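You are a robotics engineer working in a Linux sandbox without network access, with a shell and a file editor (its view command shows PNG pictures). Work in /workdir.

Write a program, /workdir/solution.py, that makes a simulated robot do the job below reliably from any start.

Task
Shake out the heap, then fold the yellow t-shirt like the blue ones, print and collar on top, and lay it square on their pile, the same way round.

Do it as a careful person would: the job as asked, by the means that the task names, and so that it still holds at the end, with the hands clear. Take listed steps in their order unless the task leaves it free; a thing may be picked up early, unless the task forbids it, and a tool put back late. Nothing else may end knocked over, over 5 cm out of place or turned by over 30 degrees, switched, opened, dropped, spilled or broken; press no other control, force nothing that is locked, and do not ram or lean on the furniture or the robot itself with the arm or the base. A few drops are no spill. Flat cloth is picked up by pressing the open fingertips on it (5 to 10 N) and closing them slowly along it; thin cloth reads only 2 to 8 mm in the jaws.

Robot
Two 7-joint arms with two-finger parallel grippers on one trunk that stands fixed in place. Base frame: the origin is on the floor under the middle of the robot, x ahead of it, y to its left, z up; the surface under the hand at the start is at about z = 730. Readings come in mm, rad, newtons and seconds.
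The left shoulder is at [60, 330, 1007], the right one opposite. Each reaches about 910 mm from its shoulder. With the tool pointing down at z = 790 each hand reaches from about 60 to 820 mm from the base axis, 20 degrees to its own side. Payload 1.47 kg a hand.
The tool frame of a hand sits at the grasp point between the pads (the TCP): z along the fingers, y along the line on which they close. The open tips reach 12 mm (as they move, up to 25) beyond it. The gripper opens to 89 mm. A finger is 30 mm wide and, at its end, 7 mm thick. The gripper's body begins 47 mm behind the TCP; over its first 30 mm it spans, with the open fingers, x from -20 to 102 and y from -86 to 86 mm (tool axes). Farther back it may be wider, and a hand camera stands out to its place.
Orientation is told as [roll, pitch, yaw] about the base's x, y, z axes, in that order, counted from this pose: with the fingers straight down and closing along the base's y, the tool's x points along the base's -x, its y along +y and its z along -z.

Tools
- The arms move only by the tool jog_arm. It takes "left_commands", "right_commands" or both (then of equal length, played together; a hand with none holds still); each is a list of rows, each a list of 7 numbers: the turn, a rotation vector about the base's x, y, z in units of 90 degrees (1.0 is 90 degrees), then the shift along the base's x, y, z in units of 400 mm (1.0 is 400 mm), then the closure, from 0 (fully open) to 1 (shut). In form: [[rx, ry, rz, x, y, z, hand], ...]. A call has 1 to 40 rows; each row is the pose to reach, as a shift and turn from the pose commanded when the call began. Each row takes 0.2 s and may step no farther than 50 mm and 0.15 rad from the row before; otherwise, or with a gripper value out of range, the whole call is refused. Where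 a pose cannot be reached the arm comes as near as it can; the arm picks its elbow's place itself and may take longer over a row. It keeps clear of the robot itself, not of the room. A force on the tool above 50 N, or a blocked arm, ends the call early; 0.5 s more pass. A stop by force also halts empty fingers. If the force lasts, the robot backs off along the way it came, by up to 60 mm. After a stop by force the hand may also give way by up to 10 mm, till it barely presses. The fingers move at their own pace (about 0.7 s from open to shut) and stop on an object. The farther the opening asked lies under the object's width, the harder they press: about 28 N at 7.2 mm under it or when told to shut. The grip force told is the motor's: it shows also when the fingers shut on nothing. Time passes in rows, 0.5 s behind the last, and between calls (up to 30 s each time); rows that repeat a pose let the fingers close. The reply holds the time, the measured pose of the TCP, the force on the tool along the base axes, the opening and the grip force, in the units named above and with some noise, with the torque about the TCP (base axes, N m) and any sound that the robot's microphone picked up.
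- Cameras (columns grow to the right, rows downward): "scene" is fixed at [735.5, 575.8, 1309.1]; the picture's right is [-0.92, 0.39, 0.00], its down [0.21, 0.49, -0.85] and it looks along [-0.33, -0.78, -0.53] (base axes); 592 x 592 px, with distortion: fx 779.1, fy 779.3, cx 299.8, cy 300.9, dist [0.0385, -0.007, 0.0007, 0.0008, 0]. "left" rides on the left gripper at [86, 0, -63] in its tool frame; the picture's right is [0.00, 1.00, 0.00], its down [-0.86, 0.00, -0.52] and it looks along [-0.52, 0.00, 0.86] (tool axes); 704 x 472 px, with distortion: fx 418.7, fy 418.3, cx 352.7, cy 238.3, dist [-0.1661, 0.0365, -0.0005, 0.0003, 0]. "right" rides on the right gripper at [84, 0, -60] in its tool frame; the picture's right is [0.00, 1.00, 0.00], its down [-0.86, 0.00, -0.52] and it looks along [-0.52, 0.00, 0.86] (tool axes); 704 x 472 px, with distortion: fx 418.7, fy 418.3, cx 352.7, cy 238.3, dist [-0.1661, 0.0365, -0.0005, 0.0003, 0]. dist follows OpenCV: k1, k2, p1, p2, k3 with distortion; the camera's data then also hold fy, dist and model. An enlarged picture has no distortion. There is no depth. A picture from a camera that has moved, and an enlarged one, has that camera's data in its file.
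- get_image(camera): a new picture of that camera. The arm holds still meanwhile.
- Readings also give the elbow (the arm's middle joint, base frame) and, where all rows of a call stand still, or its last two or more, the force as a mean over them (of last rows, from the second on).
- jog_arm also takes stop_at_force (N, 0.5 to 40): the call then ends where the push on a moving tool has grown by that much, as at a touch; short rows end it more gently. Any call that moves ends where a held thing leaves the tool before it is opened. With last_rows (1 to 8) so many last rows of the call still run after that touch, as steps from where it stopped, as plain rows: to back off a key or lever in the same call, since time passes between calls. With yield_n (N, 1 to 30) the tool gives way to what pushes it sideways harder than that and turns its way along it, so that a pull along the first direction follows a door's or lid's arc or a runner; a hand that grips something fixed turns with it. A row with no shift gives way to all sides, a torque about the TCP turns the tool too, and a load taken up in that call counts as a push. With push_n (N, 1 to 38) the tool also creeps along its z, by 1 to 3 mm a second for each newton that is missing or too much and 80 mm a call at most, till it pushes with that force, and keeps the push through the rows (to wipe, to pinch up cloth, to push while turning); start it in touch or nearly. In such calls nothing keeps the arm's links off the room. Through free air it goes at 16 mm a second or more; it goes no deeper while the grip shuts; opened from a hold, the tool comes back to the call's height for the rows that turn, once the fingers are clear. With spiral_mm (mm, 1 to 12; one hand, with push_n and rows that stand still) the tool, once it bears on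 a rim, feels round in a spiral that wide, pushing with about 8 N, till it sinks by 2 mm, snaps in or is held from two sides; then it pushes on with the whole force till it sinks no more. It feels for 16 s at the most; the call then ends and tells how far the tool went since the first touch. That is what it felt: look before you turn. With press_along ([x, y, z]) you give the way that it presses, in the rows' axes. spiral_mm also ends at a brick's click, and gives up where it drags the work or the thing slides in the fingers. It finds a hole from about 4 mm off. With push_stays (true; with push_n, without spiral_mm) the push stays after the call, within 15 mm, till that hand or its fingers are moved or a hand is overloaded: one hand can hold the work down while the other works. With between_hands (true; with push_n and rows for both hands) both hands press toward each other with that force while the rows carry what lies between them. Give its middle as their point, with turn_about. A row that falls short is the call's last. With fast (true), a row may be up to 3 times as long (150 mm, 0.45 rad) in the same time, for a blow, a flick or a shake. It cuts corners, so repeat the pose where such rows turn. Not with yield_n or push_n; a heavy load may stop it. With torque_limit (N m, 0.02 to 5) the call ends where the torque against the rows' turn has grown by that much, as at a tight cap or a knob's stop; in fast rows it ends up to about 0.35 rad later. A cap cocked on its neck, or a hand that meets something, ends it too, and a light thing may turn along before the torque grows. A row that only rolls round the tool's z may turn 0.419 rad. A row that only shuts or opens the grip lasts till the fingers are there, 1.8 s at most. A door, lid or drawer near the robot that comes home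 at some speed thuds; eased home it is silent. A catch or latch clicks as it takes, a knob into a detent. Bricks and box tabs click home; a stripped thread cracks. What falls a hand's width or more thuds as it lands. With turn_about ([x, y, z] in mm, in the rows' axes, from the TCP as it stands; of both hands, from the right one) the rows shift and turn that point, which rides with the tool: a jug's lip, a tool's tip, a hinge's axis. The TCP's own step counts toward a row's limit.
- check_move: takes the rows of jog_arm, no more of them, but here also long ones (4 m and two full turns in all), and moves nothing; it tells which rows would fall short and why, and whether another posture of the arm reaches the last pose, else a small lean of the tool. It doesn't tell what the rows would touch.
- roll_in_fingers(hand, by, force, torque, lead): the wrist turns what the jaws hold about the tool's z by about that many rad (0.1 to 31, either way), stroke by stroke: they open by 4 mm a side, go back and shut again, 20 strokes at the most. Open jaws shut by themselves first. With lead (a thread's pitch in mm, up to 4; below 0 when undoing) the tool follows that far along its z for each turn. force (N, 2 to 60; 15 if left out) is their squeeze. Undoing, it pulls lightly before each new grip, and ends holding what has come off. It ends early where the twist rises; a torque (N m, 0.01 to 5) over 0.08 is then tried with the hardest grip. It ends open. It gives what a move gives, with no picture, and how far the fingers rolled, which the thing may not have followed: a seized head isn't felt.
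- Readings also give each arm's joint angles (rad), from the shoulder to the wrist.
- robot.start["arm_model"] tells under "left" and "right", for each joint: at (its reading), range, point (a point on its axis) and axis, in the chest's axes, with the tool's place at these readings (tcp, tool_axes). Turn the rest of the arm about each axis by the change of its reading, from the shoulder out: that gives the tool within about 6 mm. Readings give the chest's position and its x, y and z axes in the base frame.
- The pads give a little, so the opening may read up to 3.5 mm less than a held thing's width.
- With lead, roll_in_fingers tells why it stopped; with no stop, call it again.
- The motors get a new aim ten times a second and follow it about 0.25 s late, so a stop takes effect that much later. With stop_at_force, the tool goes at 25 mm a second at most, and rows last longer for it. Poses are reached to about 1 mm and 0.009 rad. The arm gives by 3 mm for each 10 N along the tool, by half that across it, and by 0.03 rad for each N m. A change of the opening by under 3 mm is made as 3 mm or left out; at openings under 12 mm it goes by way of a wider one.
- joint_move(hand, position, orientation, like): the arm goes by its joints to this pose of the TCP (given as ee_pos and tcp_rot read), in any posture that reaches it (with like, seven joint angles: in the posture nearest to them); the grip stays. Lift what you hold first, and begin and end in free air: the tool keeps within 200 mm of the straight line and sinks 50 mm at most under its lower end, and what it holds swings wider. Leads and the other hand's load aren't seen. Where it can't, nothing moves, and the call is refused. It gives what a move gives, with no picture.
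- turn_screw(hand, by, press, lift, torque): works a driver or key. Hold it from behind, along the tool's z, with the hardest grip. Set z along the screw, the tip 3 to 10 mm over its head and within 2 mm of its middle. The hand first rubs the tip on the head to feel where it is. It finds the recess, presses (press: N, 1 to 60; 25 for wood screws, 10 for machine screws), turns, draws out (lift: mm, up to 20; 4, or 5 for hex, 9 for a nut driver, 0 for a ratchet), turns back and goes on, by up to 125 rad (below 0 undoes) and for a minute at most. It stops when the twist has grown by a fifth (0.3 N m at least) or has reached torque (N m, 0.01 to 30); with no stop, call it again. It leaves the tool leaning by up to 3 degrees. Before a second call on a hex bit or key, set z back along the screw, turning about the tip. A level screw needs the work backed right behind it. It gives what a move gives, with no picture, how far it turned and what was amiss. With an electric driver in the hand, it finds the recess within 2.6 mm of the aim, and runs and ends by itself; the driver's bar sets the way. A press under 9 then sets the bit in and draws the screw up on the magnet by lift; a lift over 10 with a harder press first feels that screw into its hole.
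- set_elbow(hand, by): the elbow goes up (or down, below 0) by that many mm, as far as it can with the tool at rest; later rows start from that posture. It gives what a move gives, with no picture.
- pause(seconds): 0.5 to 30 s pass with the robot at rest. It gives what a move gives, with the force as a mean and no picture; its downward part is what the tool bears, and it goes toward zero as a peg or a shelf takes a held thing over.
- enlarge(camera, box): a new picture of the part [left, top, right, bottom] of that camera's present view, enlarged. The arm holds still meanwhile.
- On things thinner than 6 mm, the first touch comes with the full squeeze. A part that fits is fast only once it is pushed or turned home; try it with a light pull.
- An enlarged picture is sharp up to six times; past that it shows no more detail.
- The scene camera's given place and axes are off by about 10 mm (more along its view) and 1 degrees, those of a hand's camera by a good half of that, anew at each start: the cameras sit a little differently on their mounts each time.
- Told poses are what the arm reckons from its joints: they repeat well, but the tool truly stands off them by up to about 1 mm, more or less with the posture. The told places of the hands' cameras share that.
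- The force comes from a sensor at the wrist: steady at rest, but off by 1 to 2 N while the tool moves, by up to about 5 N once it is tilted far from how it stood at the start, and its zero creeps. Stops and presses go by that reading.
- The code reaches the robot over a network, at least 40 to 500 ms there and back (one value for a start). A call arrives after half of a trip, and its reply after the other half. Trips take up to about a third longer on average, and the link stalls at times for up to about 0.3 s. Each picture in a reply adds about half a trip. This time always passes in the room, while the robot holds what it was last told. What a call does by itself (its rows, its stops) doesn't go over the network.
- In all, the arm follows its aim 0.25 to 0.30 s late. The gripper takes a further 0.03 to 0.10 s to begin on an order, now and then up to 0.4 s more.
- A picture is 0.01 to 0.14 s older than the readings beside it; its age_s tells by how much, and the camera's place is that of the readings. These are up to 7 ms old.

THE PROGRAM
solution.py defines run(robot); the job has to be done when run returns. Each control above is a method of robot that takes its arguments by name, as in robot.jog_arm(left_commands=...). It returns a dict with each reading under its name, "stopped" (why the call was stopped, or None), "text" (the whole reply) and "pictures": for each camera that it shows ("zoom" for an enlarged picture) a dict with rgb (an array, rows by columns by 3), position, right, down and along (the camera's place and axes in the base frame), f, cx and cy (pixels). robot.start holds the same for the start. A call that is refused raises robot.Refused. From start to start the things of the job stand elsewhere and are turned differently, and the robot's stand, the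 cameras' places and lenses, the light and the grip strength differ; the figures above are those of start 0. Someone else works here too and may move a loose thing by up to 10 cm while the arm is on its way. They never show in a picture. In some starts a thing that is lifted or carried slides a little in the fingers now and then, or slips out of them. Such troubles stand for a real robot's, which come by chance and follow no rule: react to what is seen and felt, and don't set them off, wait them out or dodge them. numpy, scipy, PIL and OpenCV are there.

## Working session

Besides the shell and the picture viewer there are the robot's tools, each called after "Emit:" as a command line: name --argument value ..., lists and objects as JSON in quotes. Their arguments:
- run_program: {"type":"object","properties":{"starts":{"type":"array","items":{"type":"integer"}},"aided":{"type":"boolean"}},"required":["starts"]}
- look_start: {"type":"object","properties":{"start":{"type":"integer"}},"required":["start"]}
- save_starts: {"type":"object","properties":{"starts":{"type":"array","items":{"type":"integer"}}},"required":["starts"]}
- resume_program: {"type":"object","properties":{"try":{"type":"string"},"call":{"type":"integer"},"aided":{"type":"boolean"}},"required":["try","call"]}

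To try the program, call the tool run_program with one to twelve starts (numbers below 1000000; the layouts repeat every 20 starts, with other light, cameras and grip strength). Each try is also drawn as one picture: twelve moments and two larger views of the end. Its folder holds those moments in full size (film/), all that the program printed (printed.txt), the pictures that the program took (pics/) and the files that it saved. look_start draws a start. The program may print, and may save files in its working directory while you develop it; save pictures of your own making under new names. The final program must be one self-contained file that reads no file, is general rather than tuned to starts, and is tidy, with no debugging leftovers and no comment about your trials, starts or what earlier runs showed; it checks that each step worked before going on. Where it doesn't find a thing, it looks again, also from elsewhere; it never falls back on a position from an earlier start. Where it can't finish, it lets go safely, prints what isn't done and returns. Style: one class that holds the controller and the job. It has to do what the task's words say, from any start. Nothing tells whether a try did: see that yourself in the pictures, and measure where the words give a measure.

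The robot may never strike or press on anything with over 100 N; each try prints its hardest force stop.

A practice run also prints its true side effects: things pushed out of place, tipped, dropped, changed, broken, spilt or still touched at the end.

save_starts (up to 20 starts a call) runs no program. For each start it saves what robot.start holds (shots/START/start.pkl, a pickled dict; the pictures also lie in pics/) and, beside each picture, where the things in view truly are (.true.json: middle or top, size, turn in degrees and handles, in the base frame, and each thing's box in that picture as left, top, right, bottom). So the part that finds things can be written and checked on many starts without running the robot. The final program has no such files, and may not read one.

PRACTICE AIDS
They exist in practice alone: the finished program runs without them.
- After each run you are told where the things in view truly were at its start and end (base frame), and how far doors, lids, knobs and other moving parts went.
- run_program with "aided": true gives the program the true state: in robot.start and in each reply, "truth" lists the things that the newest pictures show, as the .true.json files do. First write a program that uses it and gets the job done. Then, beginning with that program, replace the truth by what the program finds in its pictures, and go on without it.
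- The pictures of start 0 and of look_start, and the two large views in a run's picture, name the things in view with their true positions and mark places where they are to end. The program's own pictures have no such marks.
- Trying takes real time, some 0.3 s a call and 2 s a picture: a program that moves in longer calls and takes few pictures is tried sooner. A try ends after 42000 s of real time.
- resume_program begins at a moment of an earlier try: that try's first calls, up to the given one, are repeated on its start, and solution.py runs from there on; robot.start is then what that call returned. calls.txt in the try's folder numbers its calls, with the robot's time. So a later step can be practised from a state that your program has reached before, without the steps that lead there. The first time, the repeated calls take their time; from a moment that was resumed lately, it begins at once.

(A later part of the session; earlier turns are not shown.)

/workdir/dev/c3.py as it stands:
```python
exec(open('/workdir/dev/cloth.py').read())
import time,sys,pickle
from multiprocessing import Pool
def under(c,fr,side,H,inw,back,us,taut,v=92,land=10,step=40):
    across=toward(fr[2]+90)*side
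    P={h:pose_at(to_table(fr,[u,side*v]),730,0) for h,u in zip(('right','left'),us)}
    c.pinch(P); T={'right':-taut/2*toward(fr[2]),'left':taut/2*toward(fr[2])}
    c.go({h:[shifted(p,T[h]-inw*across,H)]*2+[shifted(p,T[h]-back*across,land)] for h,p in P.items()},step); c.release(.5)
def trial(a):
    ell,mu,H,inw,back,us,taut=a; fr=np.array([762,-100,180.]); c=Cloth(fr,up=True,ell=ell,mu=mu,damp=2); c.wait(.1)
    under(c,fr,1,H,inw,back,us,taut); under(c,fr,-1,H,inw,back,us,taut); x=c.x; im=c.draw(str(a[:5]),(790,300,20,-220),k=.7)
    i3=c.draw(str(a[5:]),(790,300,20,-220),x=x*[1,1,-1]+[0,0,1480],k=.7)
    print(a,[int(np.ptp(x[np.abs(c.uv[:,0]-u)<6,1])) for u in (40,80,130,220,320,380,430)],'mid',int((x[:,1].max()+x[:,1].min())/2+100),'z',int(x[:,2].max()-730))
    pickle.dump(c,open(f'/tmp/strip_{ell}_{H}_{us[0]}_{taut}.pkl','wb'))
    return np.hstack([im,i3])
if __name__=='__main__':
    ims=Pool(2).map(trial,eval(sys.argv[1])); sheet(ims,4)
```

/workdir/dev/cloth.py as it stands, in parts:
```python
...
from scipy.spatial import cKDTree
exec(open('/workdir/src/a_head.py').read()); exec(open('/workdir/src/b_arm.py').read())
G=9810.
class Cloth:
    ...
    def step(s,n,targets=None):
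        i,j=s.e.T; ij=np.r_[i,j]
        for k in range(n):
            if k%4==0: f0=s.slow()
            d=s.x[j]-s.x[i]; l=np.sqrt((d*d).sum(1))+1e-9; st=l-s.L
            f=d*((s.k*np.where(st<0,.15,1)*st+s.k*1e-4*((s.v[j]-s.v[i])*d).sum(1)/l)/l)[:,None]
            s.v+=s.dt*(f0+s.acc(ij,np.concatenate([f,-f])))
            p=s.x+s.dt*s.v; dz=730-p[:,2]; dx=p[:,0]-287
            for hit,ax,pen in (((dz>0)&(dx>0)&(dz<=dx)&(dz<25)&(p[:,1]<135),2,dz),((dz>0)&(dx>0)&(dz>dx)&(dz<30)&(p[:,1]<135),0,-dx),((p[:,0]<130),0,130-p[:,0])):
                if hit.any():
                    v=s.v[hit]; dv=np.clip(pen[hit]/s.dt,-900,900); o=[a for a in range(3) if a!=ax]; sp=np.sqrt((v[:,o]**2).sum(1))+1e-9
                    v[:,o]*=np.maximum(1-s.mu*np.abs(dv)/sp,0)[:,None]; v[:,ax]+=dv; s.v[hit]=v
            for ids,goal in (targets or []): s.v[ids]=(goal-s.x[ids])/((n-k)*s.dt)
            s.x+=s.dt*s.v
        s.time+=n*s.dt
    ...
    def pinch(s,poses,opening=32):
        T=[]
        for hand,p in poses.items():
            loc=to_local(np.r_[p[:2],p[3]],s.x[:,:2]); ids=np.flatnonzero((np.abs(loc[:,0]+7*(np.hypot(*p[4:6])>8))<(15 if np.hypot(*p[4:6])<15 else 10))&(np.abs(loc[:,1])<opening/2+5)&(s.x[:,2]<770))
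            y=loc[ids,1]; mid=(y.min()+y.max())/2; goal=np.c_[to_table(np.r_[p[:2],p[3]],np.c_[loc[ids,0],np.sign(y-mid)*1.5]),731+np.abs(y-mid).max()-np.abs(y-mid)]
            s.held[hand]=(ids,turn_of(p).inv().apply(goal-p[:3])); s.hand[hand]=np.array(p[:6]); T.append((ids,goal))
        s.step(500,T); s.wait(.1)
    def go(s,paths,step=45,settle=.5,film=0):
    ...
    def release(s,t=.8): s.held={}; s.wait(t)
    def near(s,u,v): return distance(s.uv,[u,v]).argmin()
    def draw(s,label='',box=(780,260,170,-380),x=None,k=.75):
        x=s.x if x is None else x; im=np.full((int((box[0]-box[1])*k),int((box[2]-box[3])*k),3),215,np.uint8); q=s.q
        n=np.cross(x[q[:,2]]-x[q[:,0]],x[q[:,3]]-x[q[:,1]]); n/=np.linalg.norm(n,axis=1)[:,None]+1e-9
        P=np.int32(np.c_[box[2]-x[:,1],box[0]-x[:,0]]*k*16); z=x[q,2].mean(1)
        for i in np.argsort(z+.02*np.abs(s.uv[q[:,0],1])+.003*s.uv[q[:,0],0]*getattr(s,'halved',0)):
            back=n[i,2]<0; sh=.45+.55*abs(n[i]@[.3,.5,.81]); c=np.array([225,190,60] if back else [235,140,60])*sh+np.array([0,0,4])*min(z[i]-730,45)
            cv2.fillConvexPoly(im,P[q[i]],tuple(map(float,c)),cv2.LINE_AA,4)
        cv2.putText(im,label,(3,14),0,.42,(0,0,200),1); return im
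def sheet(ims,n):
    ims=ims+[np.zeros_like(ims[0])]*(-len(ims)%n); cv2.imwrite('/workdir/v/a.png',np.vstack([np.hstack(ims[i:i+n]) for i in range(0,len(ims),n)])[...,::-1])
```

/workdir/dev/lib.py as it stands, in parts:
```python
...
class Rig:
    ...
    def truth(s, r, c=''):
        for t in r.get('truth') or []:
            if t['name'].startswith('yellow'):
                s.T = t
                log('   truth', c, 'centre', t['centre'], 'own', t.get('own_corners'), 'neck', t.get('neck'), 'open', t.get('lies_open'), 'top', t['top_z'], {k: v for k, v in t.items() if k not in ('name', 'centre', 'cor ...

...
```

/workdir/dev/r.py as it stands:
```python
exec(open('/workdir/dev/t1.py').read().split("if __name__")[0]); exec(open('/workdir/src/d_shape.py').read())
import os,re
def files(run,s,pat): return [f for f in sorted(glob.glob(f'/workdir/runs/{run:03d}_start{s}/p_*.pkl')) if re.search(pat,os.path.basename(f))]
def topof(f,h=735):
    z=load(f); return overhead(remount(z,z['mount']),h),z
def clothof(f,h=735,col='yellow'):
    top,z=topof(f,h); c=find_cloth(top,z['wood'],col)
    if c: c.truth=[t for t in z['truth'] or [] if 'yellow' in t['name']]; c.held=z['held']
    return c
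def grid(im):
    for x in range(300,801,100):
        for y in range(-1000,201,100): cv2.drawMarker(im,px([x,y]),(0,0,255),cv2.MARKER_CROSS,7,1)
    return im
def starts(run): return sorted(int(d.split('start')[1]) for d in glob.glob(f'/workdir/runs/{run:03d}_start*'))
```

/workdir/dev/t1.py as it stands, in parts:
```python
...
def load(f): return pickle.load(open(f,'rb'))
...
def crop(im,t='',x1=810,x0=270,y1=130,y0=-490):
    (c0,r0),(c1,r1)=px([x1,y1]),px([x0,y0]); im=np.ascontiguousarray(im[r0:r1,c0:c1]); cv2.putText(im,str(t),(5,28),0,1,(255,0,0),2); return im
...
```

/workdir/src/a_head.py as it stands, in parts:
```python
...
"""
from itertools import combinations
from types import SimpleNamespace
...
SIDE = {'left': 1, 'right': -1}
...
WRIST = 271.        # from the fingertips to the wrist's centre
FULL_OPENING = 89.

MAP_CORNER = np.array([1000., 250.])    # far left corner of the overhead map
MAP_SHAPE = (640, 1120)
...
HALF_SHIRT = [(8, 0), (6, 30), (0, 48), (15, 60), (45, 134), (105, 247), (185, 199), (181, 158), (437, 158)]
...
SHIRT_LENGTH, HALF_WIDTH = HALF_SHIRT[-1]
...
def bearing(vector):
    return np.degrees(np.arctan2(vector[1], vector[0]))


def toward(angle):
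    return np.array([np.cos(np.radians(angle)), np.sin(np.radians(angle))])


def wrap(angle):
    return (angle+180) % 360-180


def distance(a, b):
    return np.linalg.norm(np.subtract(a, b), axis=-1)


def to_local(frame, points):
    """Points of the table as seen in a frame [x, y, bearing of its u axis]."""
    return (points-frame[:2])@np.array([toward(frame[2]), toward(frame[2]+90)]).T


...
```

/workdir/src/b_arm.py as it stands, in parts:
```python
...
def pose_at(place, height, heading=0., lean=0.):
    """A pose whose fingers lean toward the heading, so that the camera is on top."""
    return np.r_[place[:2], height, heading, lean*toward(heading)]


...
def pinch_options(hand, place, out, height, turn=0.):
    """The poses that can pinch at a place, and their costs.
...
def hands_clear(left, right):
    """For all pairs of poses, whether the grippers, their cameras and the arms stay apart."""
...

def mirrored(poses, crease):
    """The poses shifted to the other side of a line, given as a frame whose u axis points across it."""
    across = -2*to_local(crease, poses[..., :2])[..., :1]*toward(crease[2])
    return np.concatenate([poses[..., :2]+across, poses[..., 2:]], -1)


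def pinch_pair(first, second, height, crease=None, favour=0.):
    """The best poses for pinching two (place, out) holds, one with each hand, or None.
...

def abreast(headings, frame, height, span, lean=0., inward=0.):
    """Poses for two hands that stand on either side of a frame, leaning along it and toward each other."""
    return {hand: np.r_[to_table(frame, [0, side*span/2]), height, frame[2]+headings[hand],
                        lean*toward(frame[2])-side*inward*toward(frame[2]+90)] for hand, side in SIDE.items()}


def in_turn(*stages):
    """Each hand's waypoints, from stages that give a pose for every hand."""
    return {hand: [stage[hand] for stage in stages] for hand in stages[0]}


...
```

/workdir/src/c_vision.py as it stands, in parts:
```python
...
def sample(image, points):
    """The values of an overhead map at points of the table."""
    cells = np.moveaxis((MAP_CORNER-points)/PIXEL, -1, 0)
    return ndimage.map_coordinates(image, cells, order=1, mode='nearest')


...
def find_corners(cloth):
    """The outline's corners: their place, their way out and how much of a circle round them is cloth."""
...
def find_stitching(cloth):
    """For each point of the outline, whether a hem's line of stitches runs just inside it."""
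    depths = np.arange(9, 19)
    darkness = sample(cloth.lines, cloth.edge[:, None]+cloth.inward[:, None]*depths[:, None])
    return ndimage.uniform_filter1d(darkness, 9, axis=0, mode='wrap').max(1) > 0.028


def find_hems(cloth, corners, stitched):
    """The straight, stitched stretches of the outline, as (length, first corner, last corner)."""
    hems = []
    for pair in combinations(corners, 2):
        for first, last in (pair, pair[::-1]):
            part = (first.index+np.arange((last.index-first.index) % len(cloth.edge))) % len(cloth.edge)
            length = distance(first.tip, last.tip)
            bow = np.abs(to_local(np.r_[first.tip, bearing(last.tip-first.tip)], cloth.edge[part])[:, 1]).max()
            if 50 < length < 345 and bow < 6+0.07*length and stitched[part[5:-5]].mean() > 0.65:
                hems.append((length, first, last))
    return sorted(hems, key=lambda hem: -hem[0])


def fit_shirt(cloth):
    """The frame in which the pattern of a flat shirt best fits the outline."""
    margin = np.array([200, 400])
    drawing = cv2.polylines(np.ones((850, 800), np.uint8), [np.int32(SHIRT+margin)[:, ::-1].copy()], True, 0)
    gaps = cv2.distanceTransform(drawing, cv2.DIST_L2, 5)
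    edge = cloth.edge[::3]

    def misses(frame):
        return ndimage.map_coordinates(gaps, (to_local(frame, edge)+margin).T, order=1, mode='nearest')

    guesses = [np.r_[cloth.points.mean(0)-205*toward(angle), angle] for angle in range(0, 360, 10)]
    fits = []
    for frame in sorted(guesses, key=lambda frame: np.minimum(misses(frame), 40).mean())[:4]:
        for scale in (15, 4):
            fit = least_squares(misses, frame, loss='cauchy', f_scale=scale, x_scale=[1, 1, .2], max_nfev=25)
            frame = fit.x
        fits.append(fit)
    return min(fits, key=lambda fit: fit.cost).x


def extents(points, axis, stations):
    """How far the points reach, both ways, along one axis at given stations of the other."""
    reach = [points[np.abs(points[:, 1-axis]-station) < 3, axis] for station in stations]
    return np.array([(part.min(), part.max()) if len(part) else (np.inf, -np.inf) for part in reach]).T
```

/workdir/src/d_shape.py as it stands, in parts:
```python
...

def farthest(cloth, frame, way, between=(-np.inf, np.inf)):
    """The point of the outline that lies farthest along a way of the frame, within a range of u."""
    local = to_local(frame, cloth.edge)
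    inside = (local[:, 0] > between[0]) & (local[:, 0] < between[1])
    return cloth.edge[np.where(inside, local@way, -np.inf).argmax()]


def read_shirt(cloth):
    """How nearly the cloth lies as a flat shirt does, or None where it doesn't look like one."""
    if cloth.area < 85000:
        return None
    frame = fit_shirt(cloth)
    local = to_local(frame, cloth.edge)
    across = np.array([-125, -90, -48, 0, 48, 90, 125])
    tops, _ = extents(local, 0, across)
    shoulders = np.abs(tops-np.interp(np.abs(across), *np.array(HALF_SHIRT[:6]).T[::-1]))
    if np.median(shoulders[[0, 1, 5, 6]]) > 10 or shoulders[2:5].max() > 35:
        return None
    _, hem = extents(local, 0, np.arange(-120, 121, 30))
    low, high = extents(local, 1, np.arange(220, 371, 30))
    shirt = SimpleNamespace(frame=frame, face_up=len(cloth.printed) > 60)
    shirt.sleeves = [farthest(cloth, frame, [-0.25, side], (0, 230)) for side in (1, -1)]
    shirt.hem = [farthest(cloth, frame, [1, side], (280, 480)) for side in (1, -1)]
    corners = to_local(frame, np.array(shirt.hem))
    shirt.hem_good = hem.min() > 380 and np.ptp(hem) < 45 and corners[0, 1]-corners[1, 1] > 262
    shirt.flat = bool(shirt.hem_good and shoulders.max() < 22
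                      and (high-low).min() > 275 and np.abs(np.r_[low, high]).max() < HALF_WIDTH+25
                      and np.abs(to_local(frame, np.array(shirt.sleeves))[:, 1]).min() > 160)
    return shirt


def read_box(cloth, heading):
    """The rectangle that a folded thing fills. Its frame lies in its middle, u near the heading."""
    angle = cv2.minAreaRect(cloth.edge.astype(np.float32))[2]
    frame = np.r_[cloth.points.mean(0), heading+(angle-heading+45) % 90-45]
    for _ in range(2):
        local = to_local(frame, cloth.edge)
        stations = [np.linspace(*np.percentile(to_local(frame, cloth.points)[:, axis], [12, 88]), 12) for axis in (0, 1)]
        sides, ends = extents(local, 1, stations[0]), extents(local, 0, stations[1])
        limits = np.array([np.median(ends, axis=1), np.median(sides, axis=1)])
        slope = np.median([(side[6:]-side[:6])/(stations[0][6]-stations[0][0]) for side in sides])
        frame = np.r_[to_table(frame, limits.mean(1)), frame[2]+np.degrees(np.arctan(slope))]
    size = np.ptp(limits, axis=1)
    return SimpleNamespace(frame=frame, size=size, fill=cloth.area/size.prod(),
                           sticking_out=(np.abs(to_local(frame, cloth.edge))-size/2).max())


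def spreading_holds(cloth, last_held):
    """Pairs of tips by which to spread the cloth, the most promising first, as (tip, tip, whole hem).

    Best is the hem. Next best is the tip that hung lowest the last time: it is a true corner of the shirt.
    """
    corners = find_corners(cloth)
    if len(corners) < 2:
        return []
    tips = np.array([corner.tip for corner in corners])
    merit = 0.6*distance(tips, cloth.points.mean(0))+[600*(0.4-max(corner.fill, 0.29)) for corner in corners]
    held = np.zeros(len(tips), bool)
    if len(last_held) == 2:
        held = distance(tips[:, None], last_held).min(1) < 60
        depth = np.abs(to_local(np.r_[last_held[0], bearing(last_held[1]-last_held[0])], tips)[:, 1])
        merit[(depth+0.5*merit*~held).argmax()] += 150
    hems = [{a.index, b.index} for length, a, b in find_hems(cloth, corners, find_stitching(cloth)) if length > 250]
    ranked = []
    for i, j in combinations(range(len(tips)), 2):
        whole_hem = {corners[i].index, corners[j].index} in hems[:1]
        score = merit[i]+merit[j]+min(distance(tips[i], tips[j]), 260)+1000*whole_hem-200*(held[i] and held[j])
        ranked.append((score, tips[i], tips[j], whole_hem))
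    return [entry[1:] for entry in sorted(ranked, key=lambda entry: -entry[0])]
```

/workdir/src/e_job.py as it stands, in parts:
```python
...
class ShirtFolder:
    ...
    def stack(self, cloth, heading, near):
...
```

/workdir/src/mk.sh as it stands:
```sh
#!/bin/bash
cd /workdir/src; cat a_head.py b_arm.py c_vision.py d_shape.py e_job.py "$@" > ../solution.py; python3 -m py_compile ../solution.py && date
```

View /workdir/v/a.png

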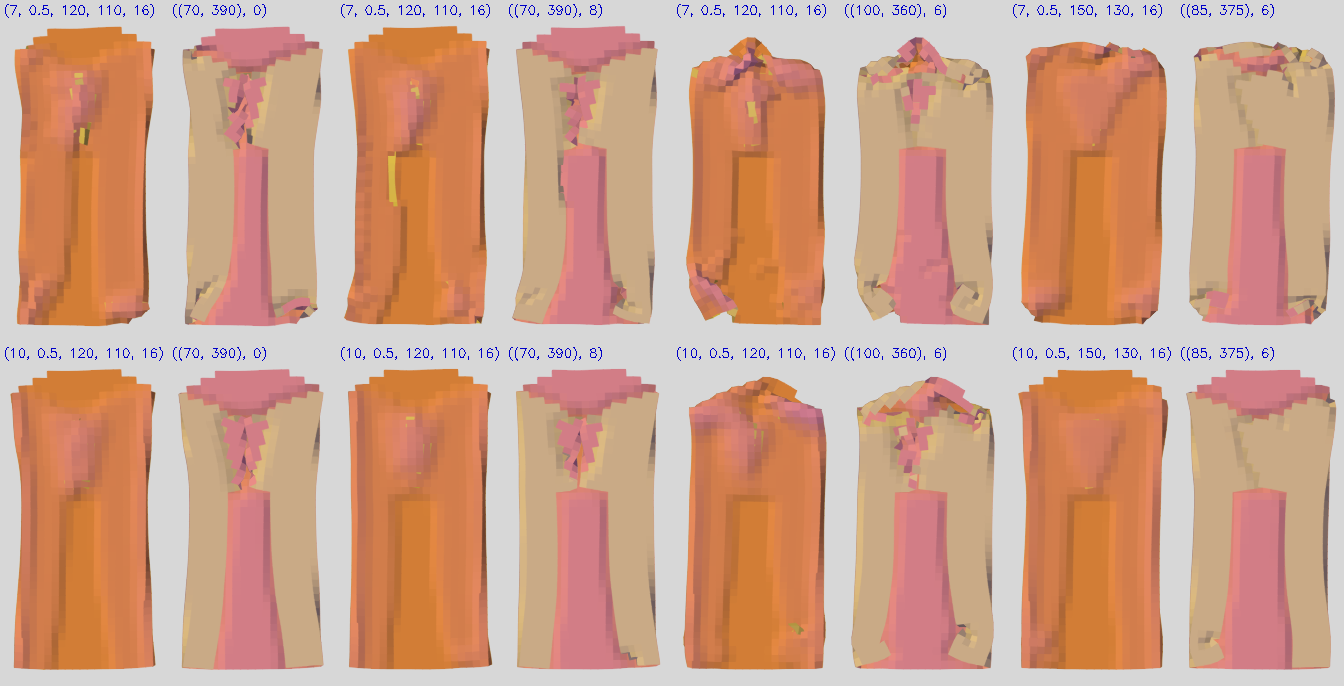

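```bash
cd /workdir/dev && python3 -u c3.py "[(e,mu,*r) for e,mu in ((6,.4),(8,.8),(11,.4)) for r in ((100,95,16,(48,418),8),(125,115,16,(48,418),8),(125,115,16,(48,418),0),(150,135,16,(48,418),8))]"
```

```text
(6, 0.4, 100, 95, 16, (48, 418), 8) [187, 186, 181, 173, 178, 189, 195] mid 3 z 15
(6, 0.4, 125, 115, 16, (48, 418), 0) [183, 182, 175, 157, 162, 178, 184] mid 0 z 19
(6, 0.4, 125, 115, 16, (48, 418), 8) [192, 188, 178, 169, 177, 188, 190] mid 0 z 19
(6, 0.4, 150, 135, 16, (48, 418), 8) [197, 195, 186, 172, 178, 189, 192] mid 0 z 16
(8, 0.8, 100, 95, 16, (48, 418), 8) [191, 189, 179, 174, 181, 189, 200] mid 3 z 13
(8, 0.8, 125, 115, 16, (48, 418), 0) [183, 181, 172, 169, 172, 184, 197] mid 4 z 21
(8, 0.8, 125, 115, 16, (48, 418), 8) [188, 184, 178, 179, 181, 193, 197] mid 0 z 16
(8, 0.8, 150, 135, 16, (48, 418), 8) [199, 196, 187, 183, 185, 194, 202] mid 1 z 12
(11, 0.4, 100, 95, 16, (48, 418), 8) [196, 193, 188, 183, 186, 192, 195] mid 2 z 13
(11, 0.4, 125, 115, 16, (48, 418), 0) [196, 191, 180, 178, 182, 191, 194] mid -2 z 14
(11, 0.4, 125, 115, 16, (48, 418), 8) [196, 191, 188, 185, 189, 192, 195] mid -1 z 14
(11, 0.4, 150, 135, 16, (48, 418), 8) [196, 192, 183, 177, 181, 189, 194] mid -4 z 12
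```

View /workdir/v/a.png

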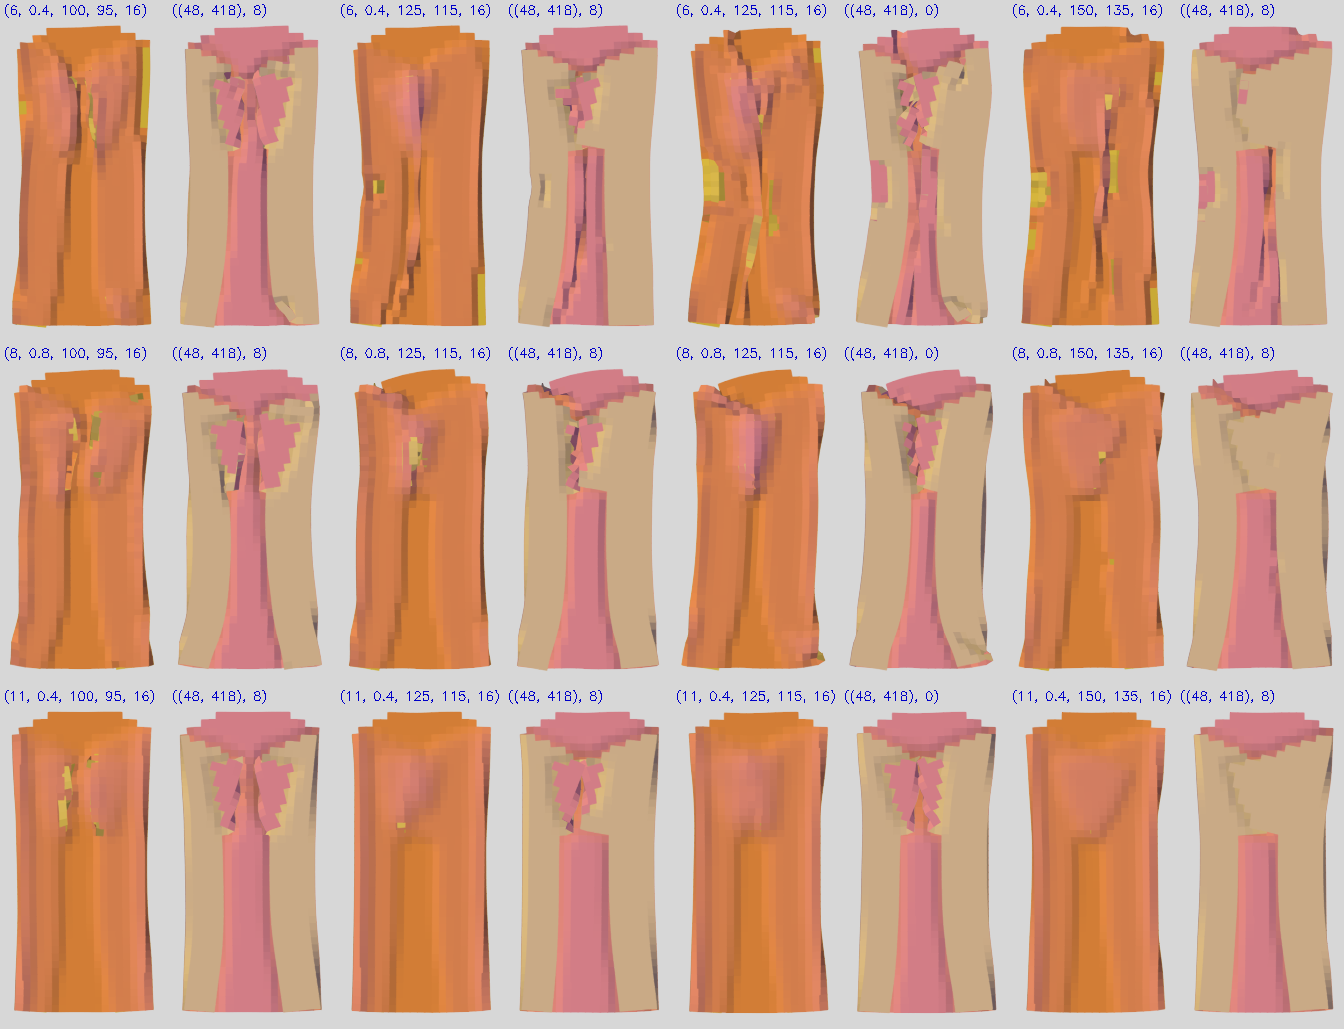

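```bash
cd /workdir/dev && python3 - <<'E'
s=open('cloth.py').read()
s=s.replace("for hit,ax,pen in (((dz>0)","""extra=[]
            if getattr(s,'box',None):
                x0,x1,y0,y1,zt=s.box; ins=(p[:,0]>x0)&(p[:,0]<x1)&(p[:,1]>y0)&(p[:,1]<y1)&(p[:,2]<zt)
                if ins.any():
                    D=np.stack([zt-p[:,2],x1-p[:,0],p[:,0]-x0,y1-p[:,1],p[:,1]-y0]); w=D.argmin(0)
                    extra=[(ins&(w==a),ax,sg*D[a]) for a,(ax,sg) in enumerate(((2,1),(0,1),(0,-1),(1,1),(1,-1)))]
            for hit,ax,pen in (*extra,((dz>0)""")
open('cloth.py','w').write(s)
E
cat > c4.py <<'E'
exec(open('/workdir/dev/cloth.py').read())
import time,sys,pickle
from multiprocessing import Pool
def side(c,x):
    im=np.full((230,230,3),235,np.uint8)
    for v,col in ((0,(200,0,0)),(75,(0,0,200))):
        i=np.flatnonzero(np.abs(c.uv[:,1]-v)<5.3); i=i[np.argsort(c.uv[i,0])]
        cv2.polylines(im,[np.int32(np.c_[(x[i,0]-320)*.7,225-(x[i,2]-730)*.7])],False,col,1)
    cv2.rectangle(im,(int(22*.7),int(225-52*.7)),(int(238*.7),225),(0,120,0),1); return im
def trial(a):
    f,u,span,path=a; c=pickle.load(open(f'/tmp/strip_{f}.pkl','rb')); c.frames=[]
    H={'left':90,'right':-90}; g=np.array([762-u,-100,0.]); P=abreast(H,g,730,span,0,12)
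    for h in P: P[h][:2]+=7*toward(P[h][3])*0
    c.pinch(abreast(H,g,730,span),40)
    c.go(in_turn(abreast(H,g,730+130,span+6),abreast(H,g,782+245,span+6)),40)
    c.box=(342,558,-188,-12,782); o=lambda al,h,lean=0: abreast(H,np.array([450+al,-100,0.]),782+h,span+6,lean)
    c.go(in_turn(*[o(path[0][0],245,path[0][2])]*2),40); i0=side(c,c.x); i0b=c.draw('',(640,310,20,-220),k=.7)
    c.go(in_turn(*[o(*p) for p in path[1:]],o(*path[-1])),30,film=6); i1=side(c,c.frames[len(c.frames)//3]); c.release(.6); x=c.x; c.halved=-3
    print(a,'x',(np.percentile(x[:,0],[.5,99.5])-450).round(),'collar',round(x[c.near(0,48),0]-450),'hem',round(x[c.near(437,0),0]-450),'w',round(np.ptp(x[:,1])),'z',round(x[:,2].max()-782))
    return np.hstack([i0,i1,side(c,x),c.draw(f,(640,310,20,-220),x=x-[0,0,52],k=.7)[:230]])
if __name__=='__main__':
    ims=Pool(2).map(trial,eval(sys.argv[1])); sheet(ims,2)
E
python3 -u c4.py "[(f,222,134,p) for f in ('8_100_48_8','11_100_48_8','8_150_48_8') for p in ([(123,245,35),(118,186,35),(-88,14,0)],[(115,245,0),(105,205,0),(-90,14,0)])]"
```

```text
('8_100_48_8', 222, 134, [(115, 245, 0), (105, 205, 0), (-90, 14, 0)]) x [-103.  112.] collar 115 hem 98 w 211 z 25
('8_100_48_8', 222, 134, [(123, 245, 35), (118, 186, 35), (-88, 14, 0)]) x [-88. 121.] collar 113 hem 112 w 207 z 23
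('11_100_48_8', 222, 134, [(123, 245, 35), (118, 186, 35), (-88, 14, 0)]) x [-94. 117.] collar 114 hem 100 w 221 z 26
('11_100_48_8', 222, 134, [(115, 245, 0), (105, 205, 0), (-90, 14, 0)]) x [-96. 116.] collar 108 hem 85 w 221 z 25
('8_150_48_8', 222, 134, [(115, 245, 0), (105, 205, 0), (-90, 14, 0)]) x [-103.  112.] collar 113 hem 99 w 208 z 19
('8_150_48_8', 222, 134, [(123, 245, 35), (118, 186, 35), (-88, 14, 0)]) x [-95. 116.] collar 116 hem 109 w 209 z 21
```

View /workdir/v/a.png

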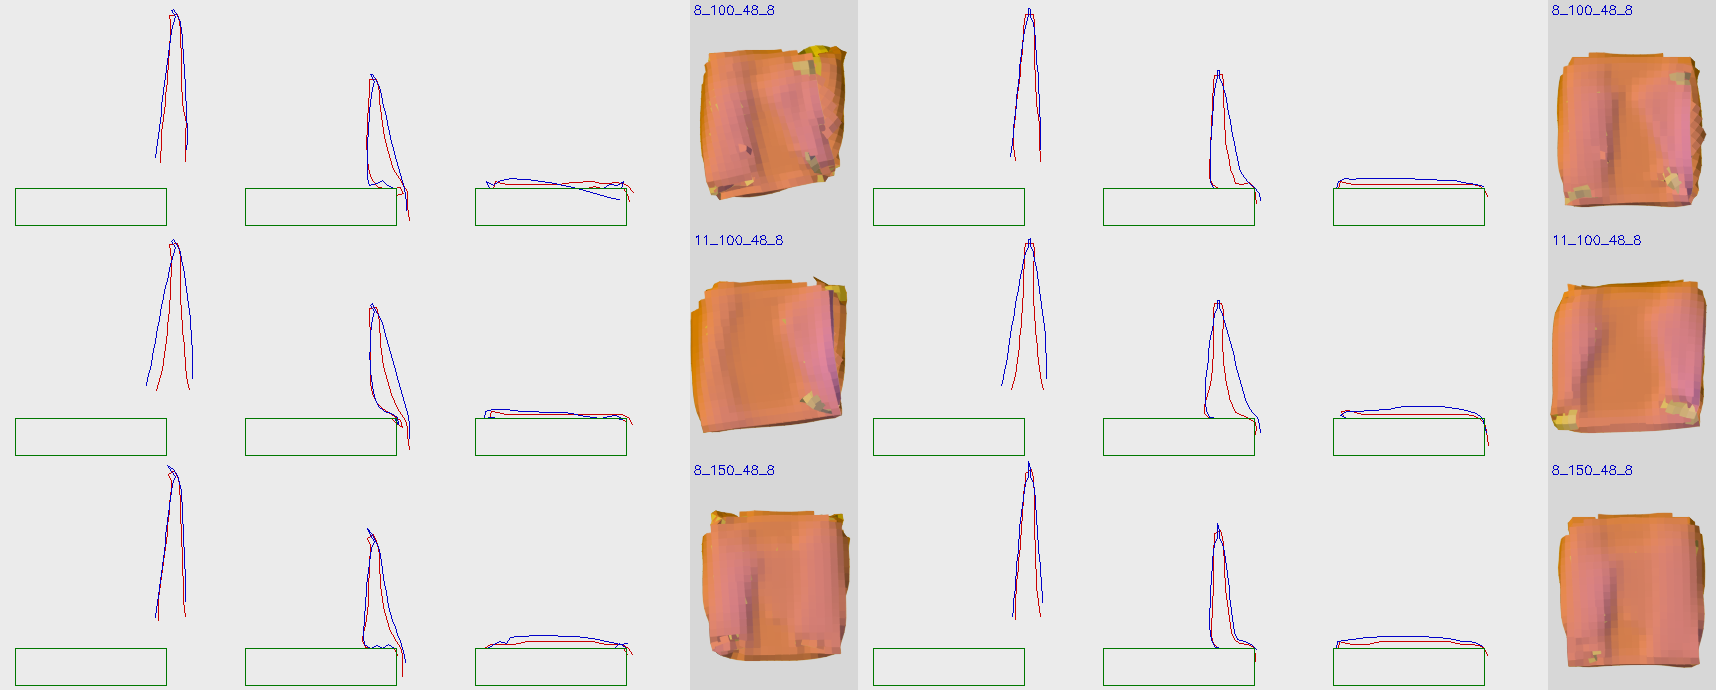

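```bash
cd /workdir/src && cp e_job.py ../dev/e_job_013.py && cp b_arm.py ../dev/b_arm_013.py && python3 - <<'E'
s=open('b_arm.py').read()
a=s.index('def mirrored'); b=s.index('def abreast')
s=s[:a]+'''def pinch_pair(first, second, height, favour=0.):
    """The best poses for pinching two (place, out) holds, one with each hand, or None.

    The hands will afterwards be turned to stand upright, side by side.
    Favour is the cost of not taking the first hold with the left hand.
    """
    best, least = None, np.inf
    for left, right, extra in ((first, second, 0), (second, first, favour)):
        turn, span = wrap(90-bearing(left[0]-right[0])), max(distance(left[0], right[0])-20, LEAST_SPAN)
        (lefts, left_costs), (rights, right_costs) = (
            pinch_options(hand, *hold, height, turn) for hand, hold in (('left', left), ('right', right)))
        if abs(turn) <= 115 and len(lefts) and len(rights):
            upright = [np.array([pose_at([500, side*span/2], height, heading+turn) for heading in poses[:, 3]])
                       for side, poses in ((1, lefts), (-1, rights))]
            costs = left_costs[:, None]+right_costs+0.2*abs(turn)+extra
            costs[~(hands_clear(lefts, rights) & hands_clear(*upright))] = np.inf
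            i, j = np.unravel_index(costs.argmin(), costs.shape)
            if costs[i, j] < least:
                best, least = {'left': lefts[i], 'right': rights[j]}, costs[i, j]
    return best


'''+s[b:]
open('b_arm.py','w').write(s)
s=open('a_head.py').read()
s=s.replace("FULL_OPENING = 89.\n","FULL_OPENING = 89.\nLEAST_SPAN = 152.   # between two upright hands\n")
open('a_head.py','w').write(s)
E
cd ../dev; cat > h6.py <<'E'
exec(open('/workdir/dev/r.py').read())
import pickle
C=pickle.load(open('/tmp/C.pkl','rb'))
for c in C:
    T=np.array(c.truth[0]['own_corners'])[:2,:2]
    cs=find_corners(c); st=find_stitching(c); H=[h for h in find_hems(c,cs,st) if h[0]>240]
    ok=lambda a,b: min(max(distance(a,T[0]),distance(b,T[1])),max(distance(a,T[1]),distance(b,T[0])))<35
    dark=ndimage.uniform_filter1d(sample(c.lines,c.edge[:,None]+c.inward[:,None]*np.arange(9,19)[:,None]),9,axis=0,mode='wrap')
    out=[]
    for L,a,b in H:
        part=(a.index+np.arange((b.index-a.index)%len(c.edge)))%len(c.edge); part=part[5:-5]
        out.append(f"{'T' if ok(a.tip,b.tip) else 'FALSE'} {L:.0f} st{st[part].mean():.2f} sd{dark[part].argmax(1).std():.1f}")
    if out: print(c.name,*out,end=' | ')
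E
python3 h6.py
```

```text
7/0#4 T 308 st1.00 sd0.6 | 7/1#2 T 266 st0.90 sd1.4 | 7/1#3 T 260 st0.93 sd1.4 | 7/1#7 T 299 st0.99 sd0.8 | 7/2#1 T 320 st1.00 sd0.5 | 7/2#5 T 276 st0.75 sd2.1 | 7/3#2 T 309 st1.00 sd0.6 | 7/3#3 T 313 st0.96 sd1.5 | 7/4#2 T 281 st0.89 sd1.3 | 7/5#4 T 316 st1.00 sd0.5 | 7/5#5 T 305 st0.92 sd1.5 | 7/5#7 T 272 st1.00 sd0.8 | 7/5#8 T 305 st1.00 sd0.7 | 7/6#4 T 315 st1.00 sd0.7 | 7/6#5 T 314 st0.97 sd1.2 | 7/8#2 T 285 st0.93 sd1.4 | 7/8#3 T 315 st0.98 sd0.8 | 7/8#4 T 310 st0.95 sd1.1 | 7/8#6 T 311 st1.00 sd0.6 | 7/8#7 T 310 st1.00 sd0.8 | 7/9#1 T 282 st0.80 sd2.1 | 7/12#4 T 307 st1.00 sd0.9 | 7/12#5 T 305 st0.98 sd1.5 | 7/15#2 T 257 st0.94 sd1.1 | 7/15#3 T 267 st0.95 sd0.5 | 7/15#4 T 298 st1.00 sd0.7 | 7/15#5 T 307 st0.83 sd2.2 | 7/17#3 T 310 st1.00 sd0.5 | 7/17#4 T 309 st0.94 sd1.6 | 13/0#2 T 293 st1.00 sd0.6 | 13/0#4 T 302 st0.86 sd2.6 | 13/1#1 T 302 st1.00 sd0.8 | 13/1#2 T 307 st1.00 sd0.7 | 13/1#3 T 307 st0.98 sd1.7 | 13/2#3 T 311 st1.00 sd0.5 | 13/3#1 T 297 st1.00 sd0.5 | 13/3#2 T 311 st0.97 sd1.0 | 13/3#3 T 304 st0.81 sd2.3 | 13/5#1 T 302 st1.00 sd0.9 | 13/5#2 T 303 st1.00 sd1.2 | 13/5#3 T 305 st0.97 sd0.9 FALSE 303 st0.82 sd2.3 | 13/8#2 T 277 st1.00 sd0.9 | 13/8#3 T 278 st0.98 sd2.5 | 13/22#2 T 316 st1.00 sd0.5 | 13/22#3 T 315 st1.00 sd1.6 | 13/23#1 T 305 st1.00 sd0.7 | 13/23#2 T 315 st0.99 sd0.7 | 13/29#1 T 299 st0.88 sd1.6 | 13/29#2 T 293 st1.00 sd2.1 | 13/29#3 T 296 st1.00 sd1.8 | 13/37#1 FALSE 291 st0.91 sd3.2 T 268 st1.00 sd1.7 | 13/37#2 T 308 st0.94 sd1.9 | 13/37#3 T 306 st0.96 sd3.2 | 
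```

```bash
cd /workdir/src && python3 - <<'E'
s=open('c_vision.py').read()
a=s.index('def find_hems'); b=s.index('def fit_shirt')
s=s[:a]+'''def find_hem(cloth, corners):
    """The numbers of the two corners between which the whole hem is seen to run, or None."""
    stitched = find_stitching(cloth)
    hem, best = None, 0.65
    for i, j in permutations(range(len(corners)), 2):
        first, last = corners[i], corners[j]
        part = (first.index+np.arange((last.index-first.index) % len(cloth.edge))) % len(cloth.edge)
        length = distance(first.tip, last.tip)
        bow = np.abs(to_local(np.r_[first.tip, bearing(last.tip-first.tip)], cloth.edge[part])[:, 1]).max()
        if 250 < length < 345 and bow < 6+0.07*length and stitched[part[5:-5]].mean() > best:
            hem, best = {i, j}, stitched[part[5:-5]].mean()
    return hem


'''+s[b:]
open('c_vision.py','w').write(s)
s=open('a_head.py').read()
s=s.replace("from itertools import combinations","from itertools import combinations, permutations")
open('a_head.py','w').write(s)

s=open('d_shape.py').read()
a=s.index('def read_shirt'); b=s.index('def read_box')
s=s[:a]+'''def read_shirt(cloth):
    """The frame of a shirt that lies flat, or None. Its sleeves' ends may be turned in."""
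    if cloth.area < 105000:
        return None
    frame = fit_shirt(cloth)
    local = to_local(frame, cloth.edge)
    across = np.array([-125, -90, -48, 0, 48, 90, 125])
    tops, _ = extents(local, 0, across)
    shoulders = np.abs(tops-np.interp(np.abs(across), *np.array(HALF_SHIRT[:6]).T[::-1]))
    _, hem = extents(local, 0, np.arange(-120, 121, 30))
    low, high = extents(local, 1, np.arange(220, 371, 30))
    sleeves = np.abs(extents(local, 1, [130]))
    flat = (shoulders.max() < 18 and np.median(shoulders) < 8 and hem.min() > 395 and np.ptp(hem) < 35
            and (high-low).min() > 280 and np.abs(np.r_[low, high]).max() < HALF_WIDTH+25 and sleeves.min() > 150)
    return frame if flat else None


'''+s[b:]
a=s.index('def spreading_holds')
s=s[:a]+'''def spreading_holds(cloth, last_held, by_hem):
    """Pairs of tips by which to spread the cloth, the most promising first, as (tip, tip, whole hem).

    Best is the hem. Next best is the tip that hung lowest the last time: it is a true corner of the shirt.
    By_hem tells that the places last held were the hem's corners.
    """
    corners = find_corners(cloth)
    if len(corners) < 2:
        return []
    tips = np.array([corner.tip for corner in corners])
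    merit = 0.6*distance(tips, cloth.points.mean(0))+[600*(0.4-max(corner.fill, 0.29)) for corner in corners]
    hem = find_hem(cloth, corners)
    held = np.zeros(len(tips), bool)
    if len(last_held) == 2:
        gaps = distance(tips[:, None], last_held)
        held = gaps.min(1) < 60
        depth = np.abs(to_local(np.r_[last_held[0], bearing(last_held[1]-last_held[0])], tips)[:, 1])
        merit[(depth+0.5*merit*~held).argmax()] += 150
        if by_hem and cloth.area > 100000 and gaps.min(0).max() < 60:
            hem = set(gaps.argmin(0))
    ranked = []
    for i, j in combinations(range(len(tips)), 2):
        score = merit[i]+merit[j]+min(distance(tips[i], tips[j]), 260)+1000*({i, j} == hem)-200*(held[i] and held[j])
        ranked.append((score, tips[i], tips[j], {i, j} == hem))
    return [entry[1:] for entry in sorted(ranked, key=lambda entry: -entry[0])]
'''
a=s.index('def farthest') if 'def farthest' in s else None
if a is not None: s=s[:a]+s[s.index('def read_shirt'):]
open('d_shape.py','w').write(s)
E
grep -n "^def " d_shape.py; cd ../dev; cat > h7.py <<'E'
exec(open('/workdir/dev/r.py').read())
import pickle
C=pickle.load(open('/tmp/C.pkl','rb')); ims=[]
for c in C:
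    if c.area>105000:
        f=read_shirt(c); ims.append(crop(c.top.copy(),f"{c.name} {'FLAT' if f is not None else ''}",830,270,150,-460))
sheet(ims,10,'a',.42)
E
python3 h7.py
```

```text
2:def hold_at(cloth, tip, inset=16):
8:def read_shirt(cloth):
25:def read_box(cloth, heading):
41:def spreading_holds(cloth, last_held, by_hem):
```

View /workdir/v/a.png

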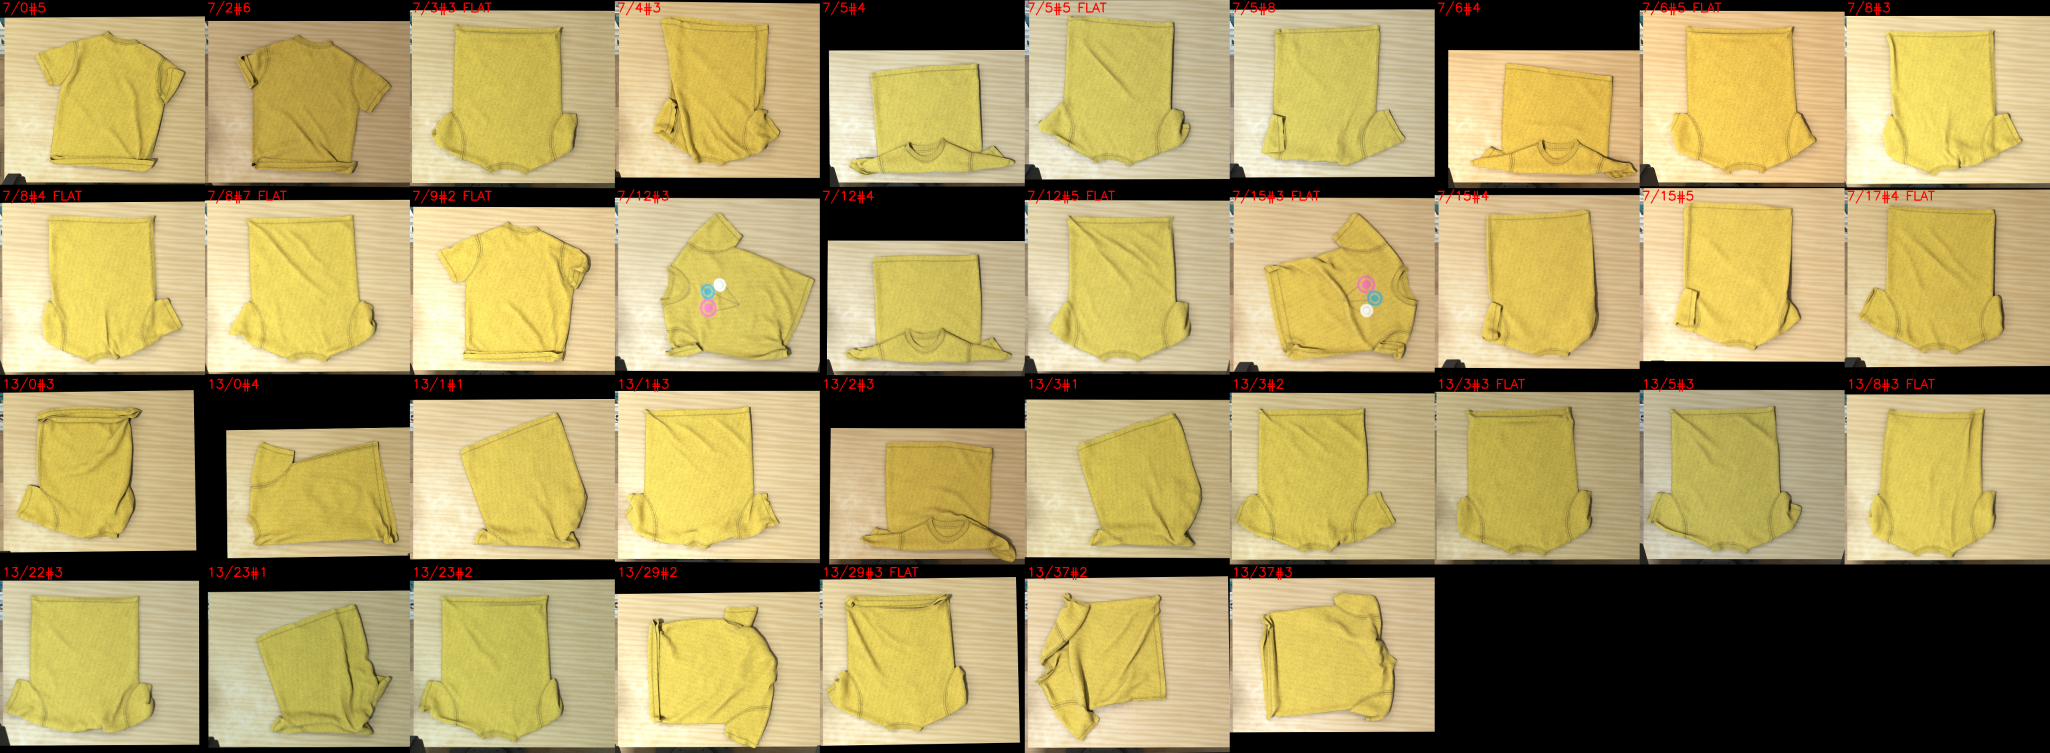

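```bash
cd /workdir/dev; cat > h8.py <<'E'
exec(open('/workdir/dev/r.py').read())
import pickle
C=pickle.load(open('/tmp/C.pkl','rb'))
for c in C:
    if c.name in '7/0#5 7/2#6 7/9#2 13/5#3 13/23#2 7/15#3 13/3#2 13/1#3 7/8#3 7/5#8 13/22#3 7/15#5'.split():
        frame=fit_shirt(c); local=to_local(frame,c.edge); across=np.array([-125,-90,-48,0,48,90,125])
        tops,_=extents(local,0,across); sh=tops-np.interp(np.abs(across),*np.array(HALF_SHIRT[:6]).T[::-1])
        _,hem=extents(local,0,np.arange(-120,121,60)); low,high=extents(local,1,np.arange(220,371,50))
        I=lambda a: np.round(a).astype(int).tolist()
        print(c.name,I(sh),I(hem),I(low),I(high),I(extents(local,1,[130]).ravel()))
E
python3 h8.py
cat > c5.py <<'E'
exec(open('/workdir/dev/cloth.py').read())
import time,sys,pickle
from multiprocessing import Pool
def trial(a):
    ell,out,yaw,span,endspan=a; c=Cloth((298,-100,0),ell=ell,mu=.5,damp=2); c.selfc=True
    P={h:pose_at(np.array([735,-100+s*158])-16*toward(45*s),730,out*s) for h,s in SIDE.items()}
    c.pinch(P); H0={h:out*s for h,s in SIDE.items()}; H={h:(out+yaw)*s for h,s in SIDE.items()}
    f=lambda x,z,lean,sp=span,H=H: abreast(H,np.array([x,-100,0.]),730+z,sp,lean)
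    c.go(in_turn(f(570,280,0,290,H0),f(420,490,25),f(420,490,25)),100)
    c.go(in_turn(f(770,520,55),f(720,310,40),f(560,100,15),f(355,10,0,endspan),f(355,10,0,endspan)),[149,149,149,65,65]); c.release(.6)
    return c.draw(str(a),(820,290,170,-370),k=.7)
if __name__=='__main__':
    ims=Pool(2).map(trial,eval(sys.argv[1])); sheet(ims,5)
E
python3 -u c5.py "[(e,*r) for e in (6.5,9) for r in ((45,0,296,290),(45,-45,285,275),(45,-90,270,250),(45,45,300,294),(45,90,300,294))]"
```

```text
7/0#5 [-3, -3, 0, 6, 15, 0, 1] [412, 406, 398, 393, 388] [-153, -152, -151, -149] [155, 153, 148, 154] [-232, 184]
7/2#6 [-6, -6, 1, 5, 4, -1, 0] [410, 405, 398, 392, 384] [-155, -147, -141, -135] [157, 157, 157, 169] [-202, 231]
7/5#8 [3, 1, 31, 25, 35, 6, -7] [437, 431, 426, 423, 419] [-157, -158, -158, -158] [150, 149, 149, 151] [-233, 159]
7/8#3 [5, 6, 27, 12, 16, 6, 4] [431, 430, 430, 431, 434] [-158, -159, -157, -156] [146, 150, 149, 149] [-220, 175]
7/9#2 [-4, -5, 0, 6, 14, 4, 7] [415, 414, 408, 403, 401] [-157, -153, -149, -145] [160, 158, 154, 149] [-234, 193]
7/15#3 [2, 1, 13, 12, 16, -4, 0] [419, 426, 431, 434, 414] [-153, -150, -158, -159] [155, 150, 142, 130] [-233, 188]
7/15#5 [5, 1, 4, 8, 24, 13, 12] [426, 432, 434, 435, 436] [-155, -159, -159, -159] [157, 158, 158, 159] [-177, 172]
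13/1#3 [11, 26, 39, 18, 35, 11, 5] [437, 436, 436, 436, 432] [-162, -161, -158, -157] [161, 159, 158, 157] [-222, 219]
13/3#2 [2, 10, 16, 15, 22, 13, 11] [435, 436, 437, 436, 435] [-162, -162, -161, -157] [163, 164, 161, 159] [-229, 226]
13/5#3 [-1, 0, 10, 16, 21, 17, 16] [438, 435, 435, 435, 433] [-160, -159, -158, -152] [159, 158, 157, 157] [-222, 227]
13/22#3 [5, 10, 48, 31, 36, 18, 12] [436, 435, 435, 434, 436] [-159, -160, -160, -158] [161, 160, 160, 158] [-198, 222]
13/23#2 [-1, 0, 5, 13, 20, 20, 17] [434, 432, 433, 435, 437] [-160, -158, -156, -153] [160, 159, 157, 157] [-191, 223]
```

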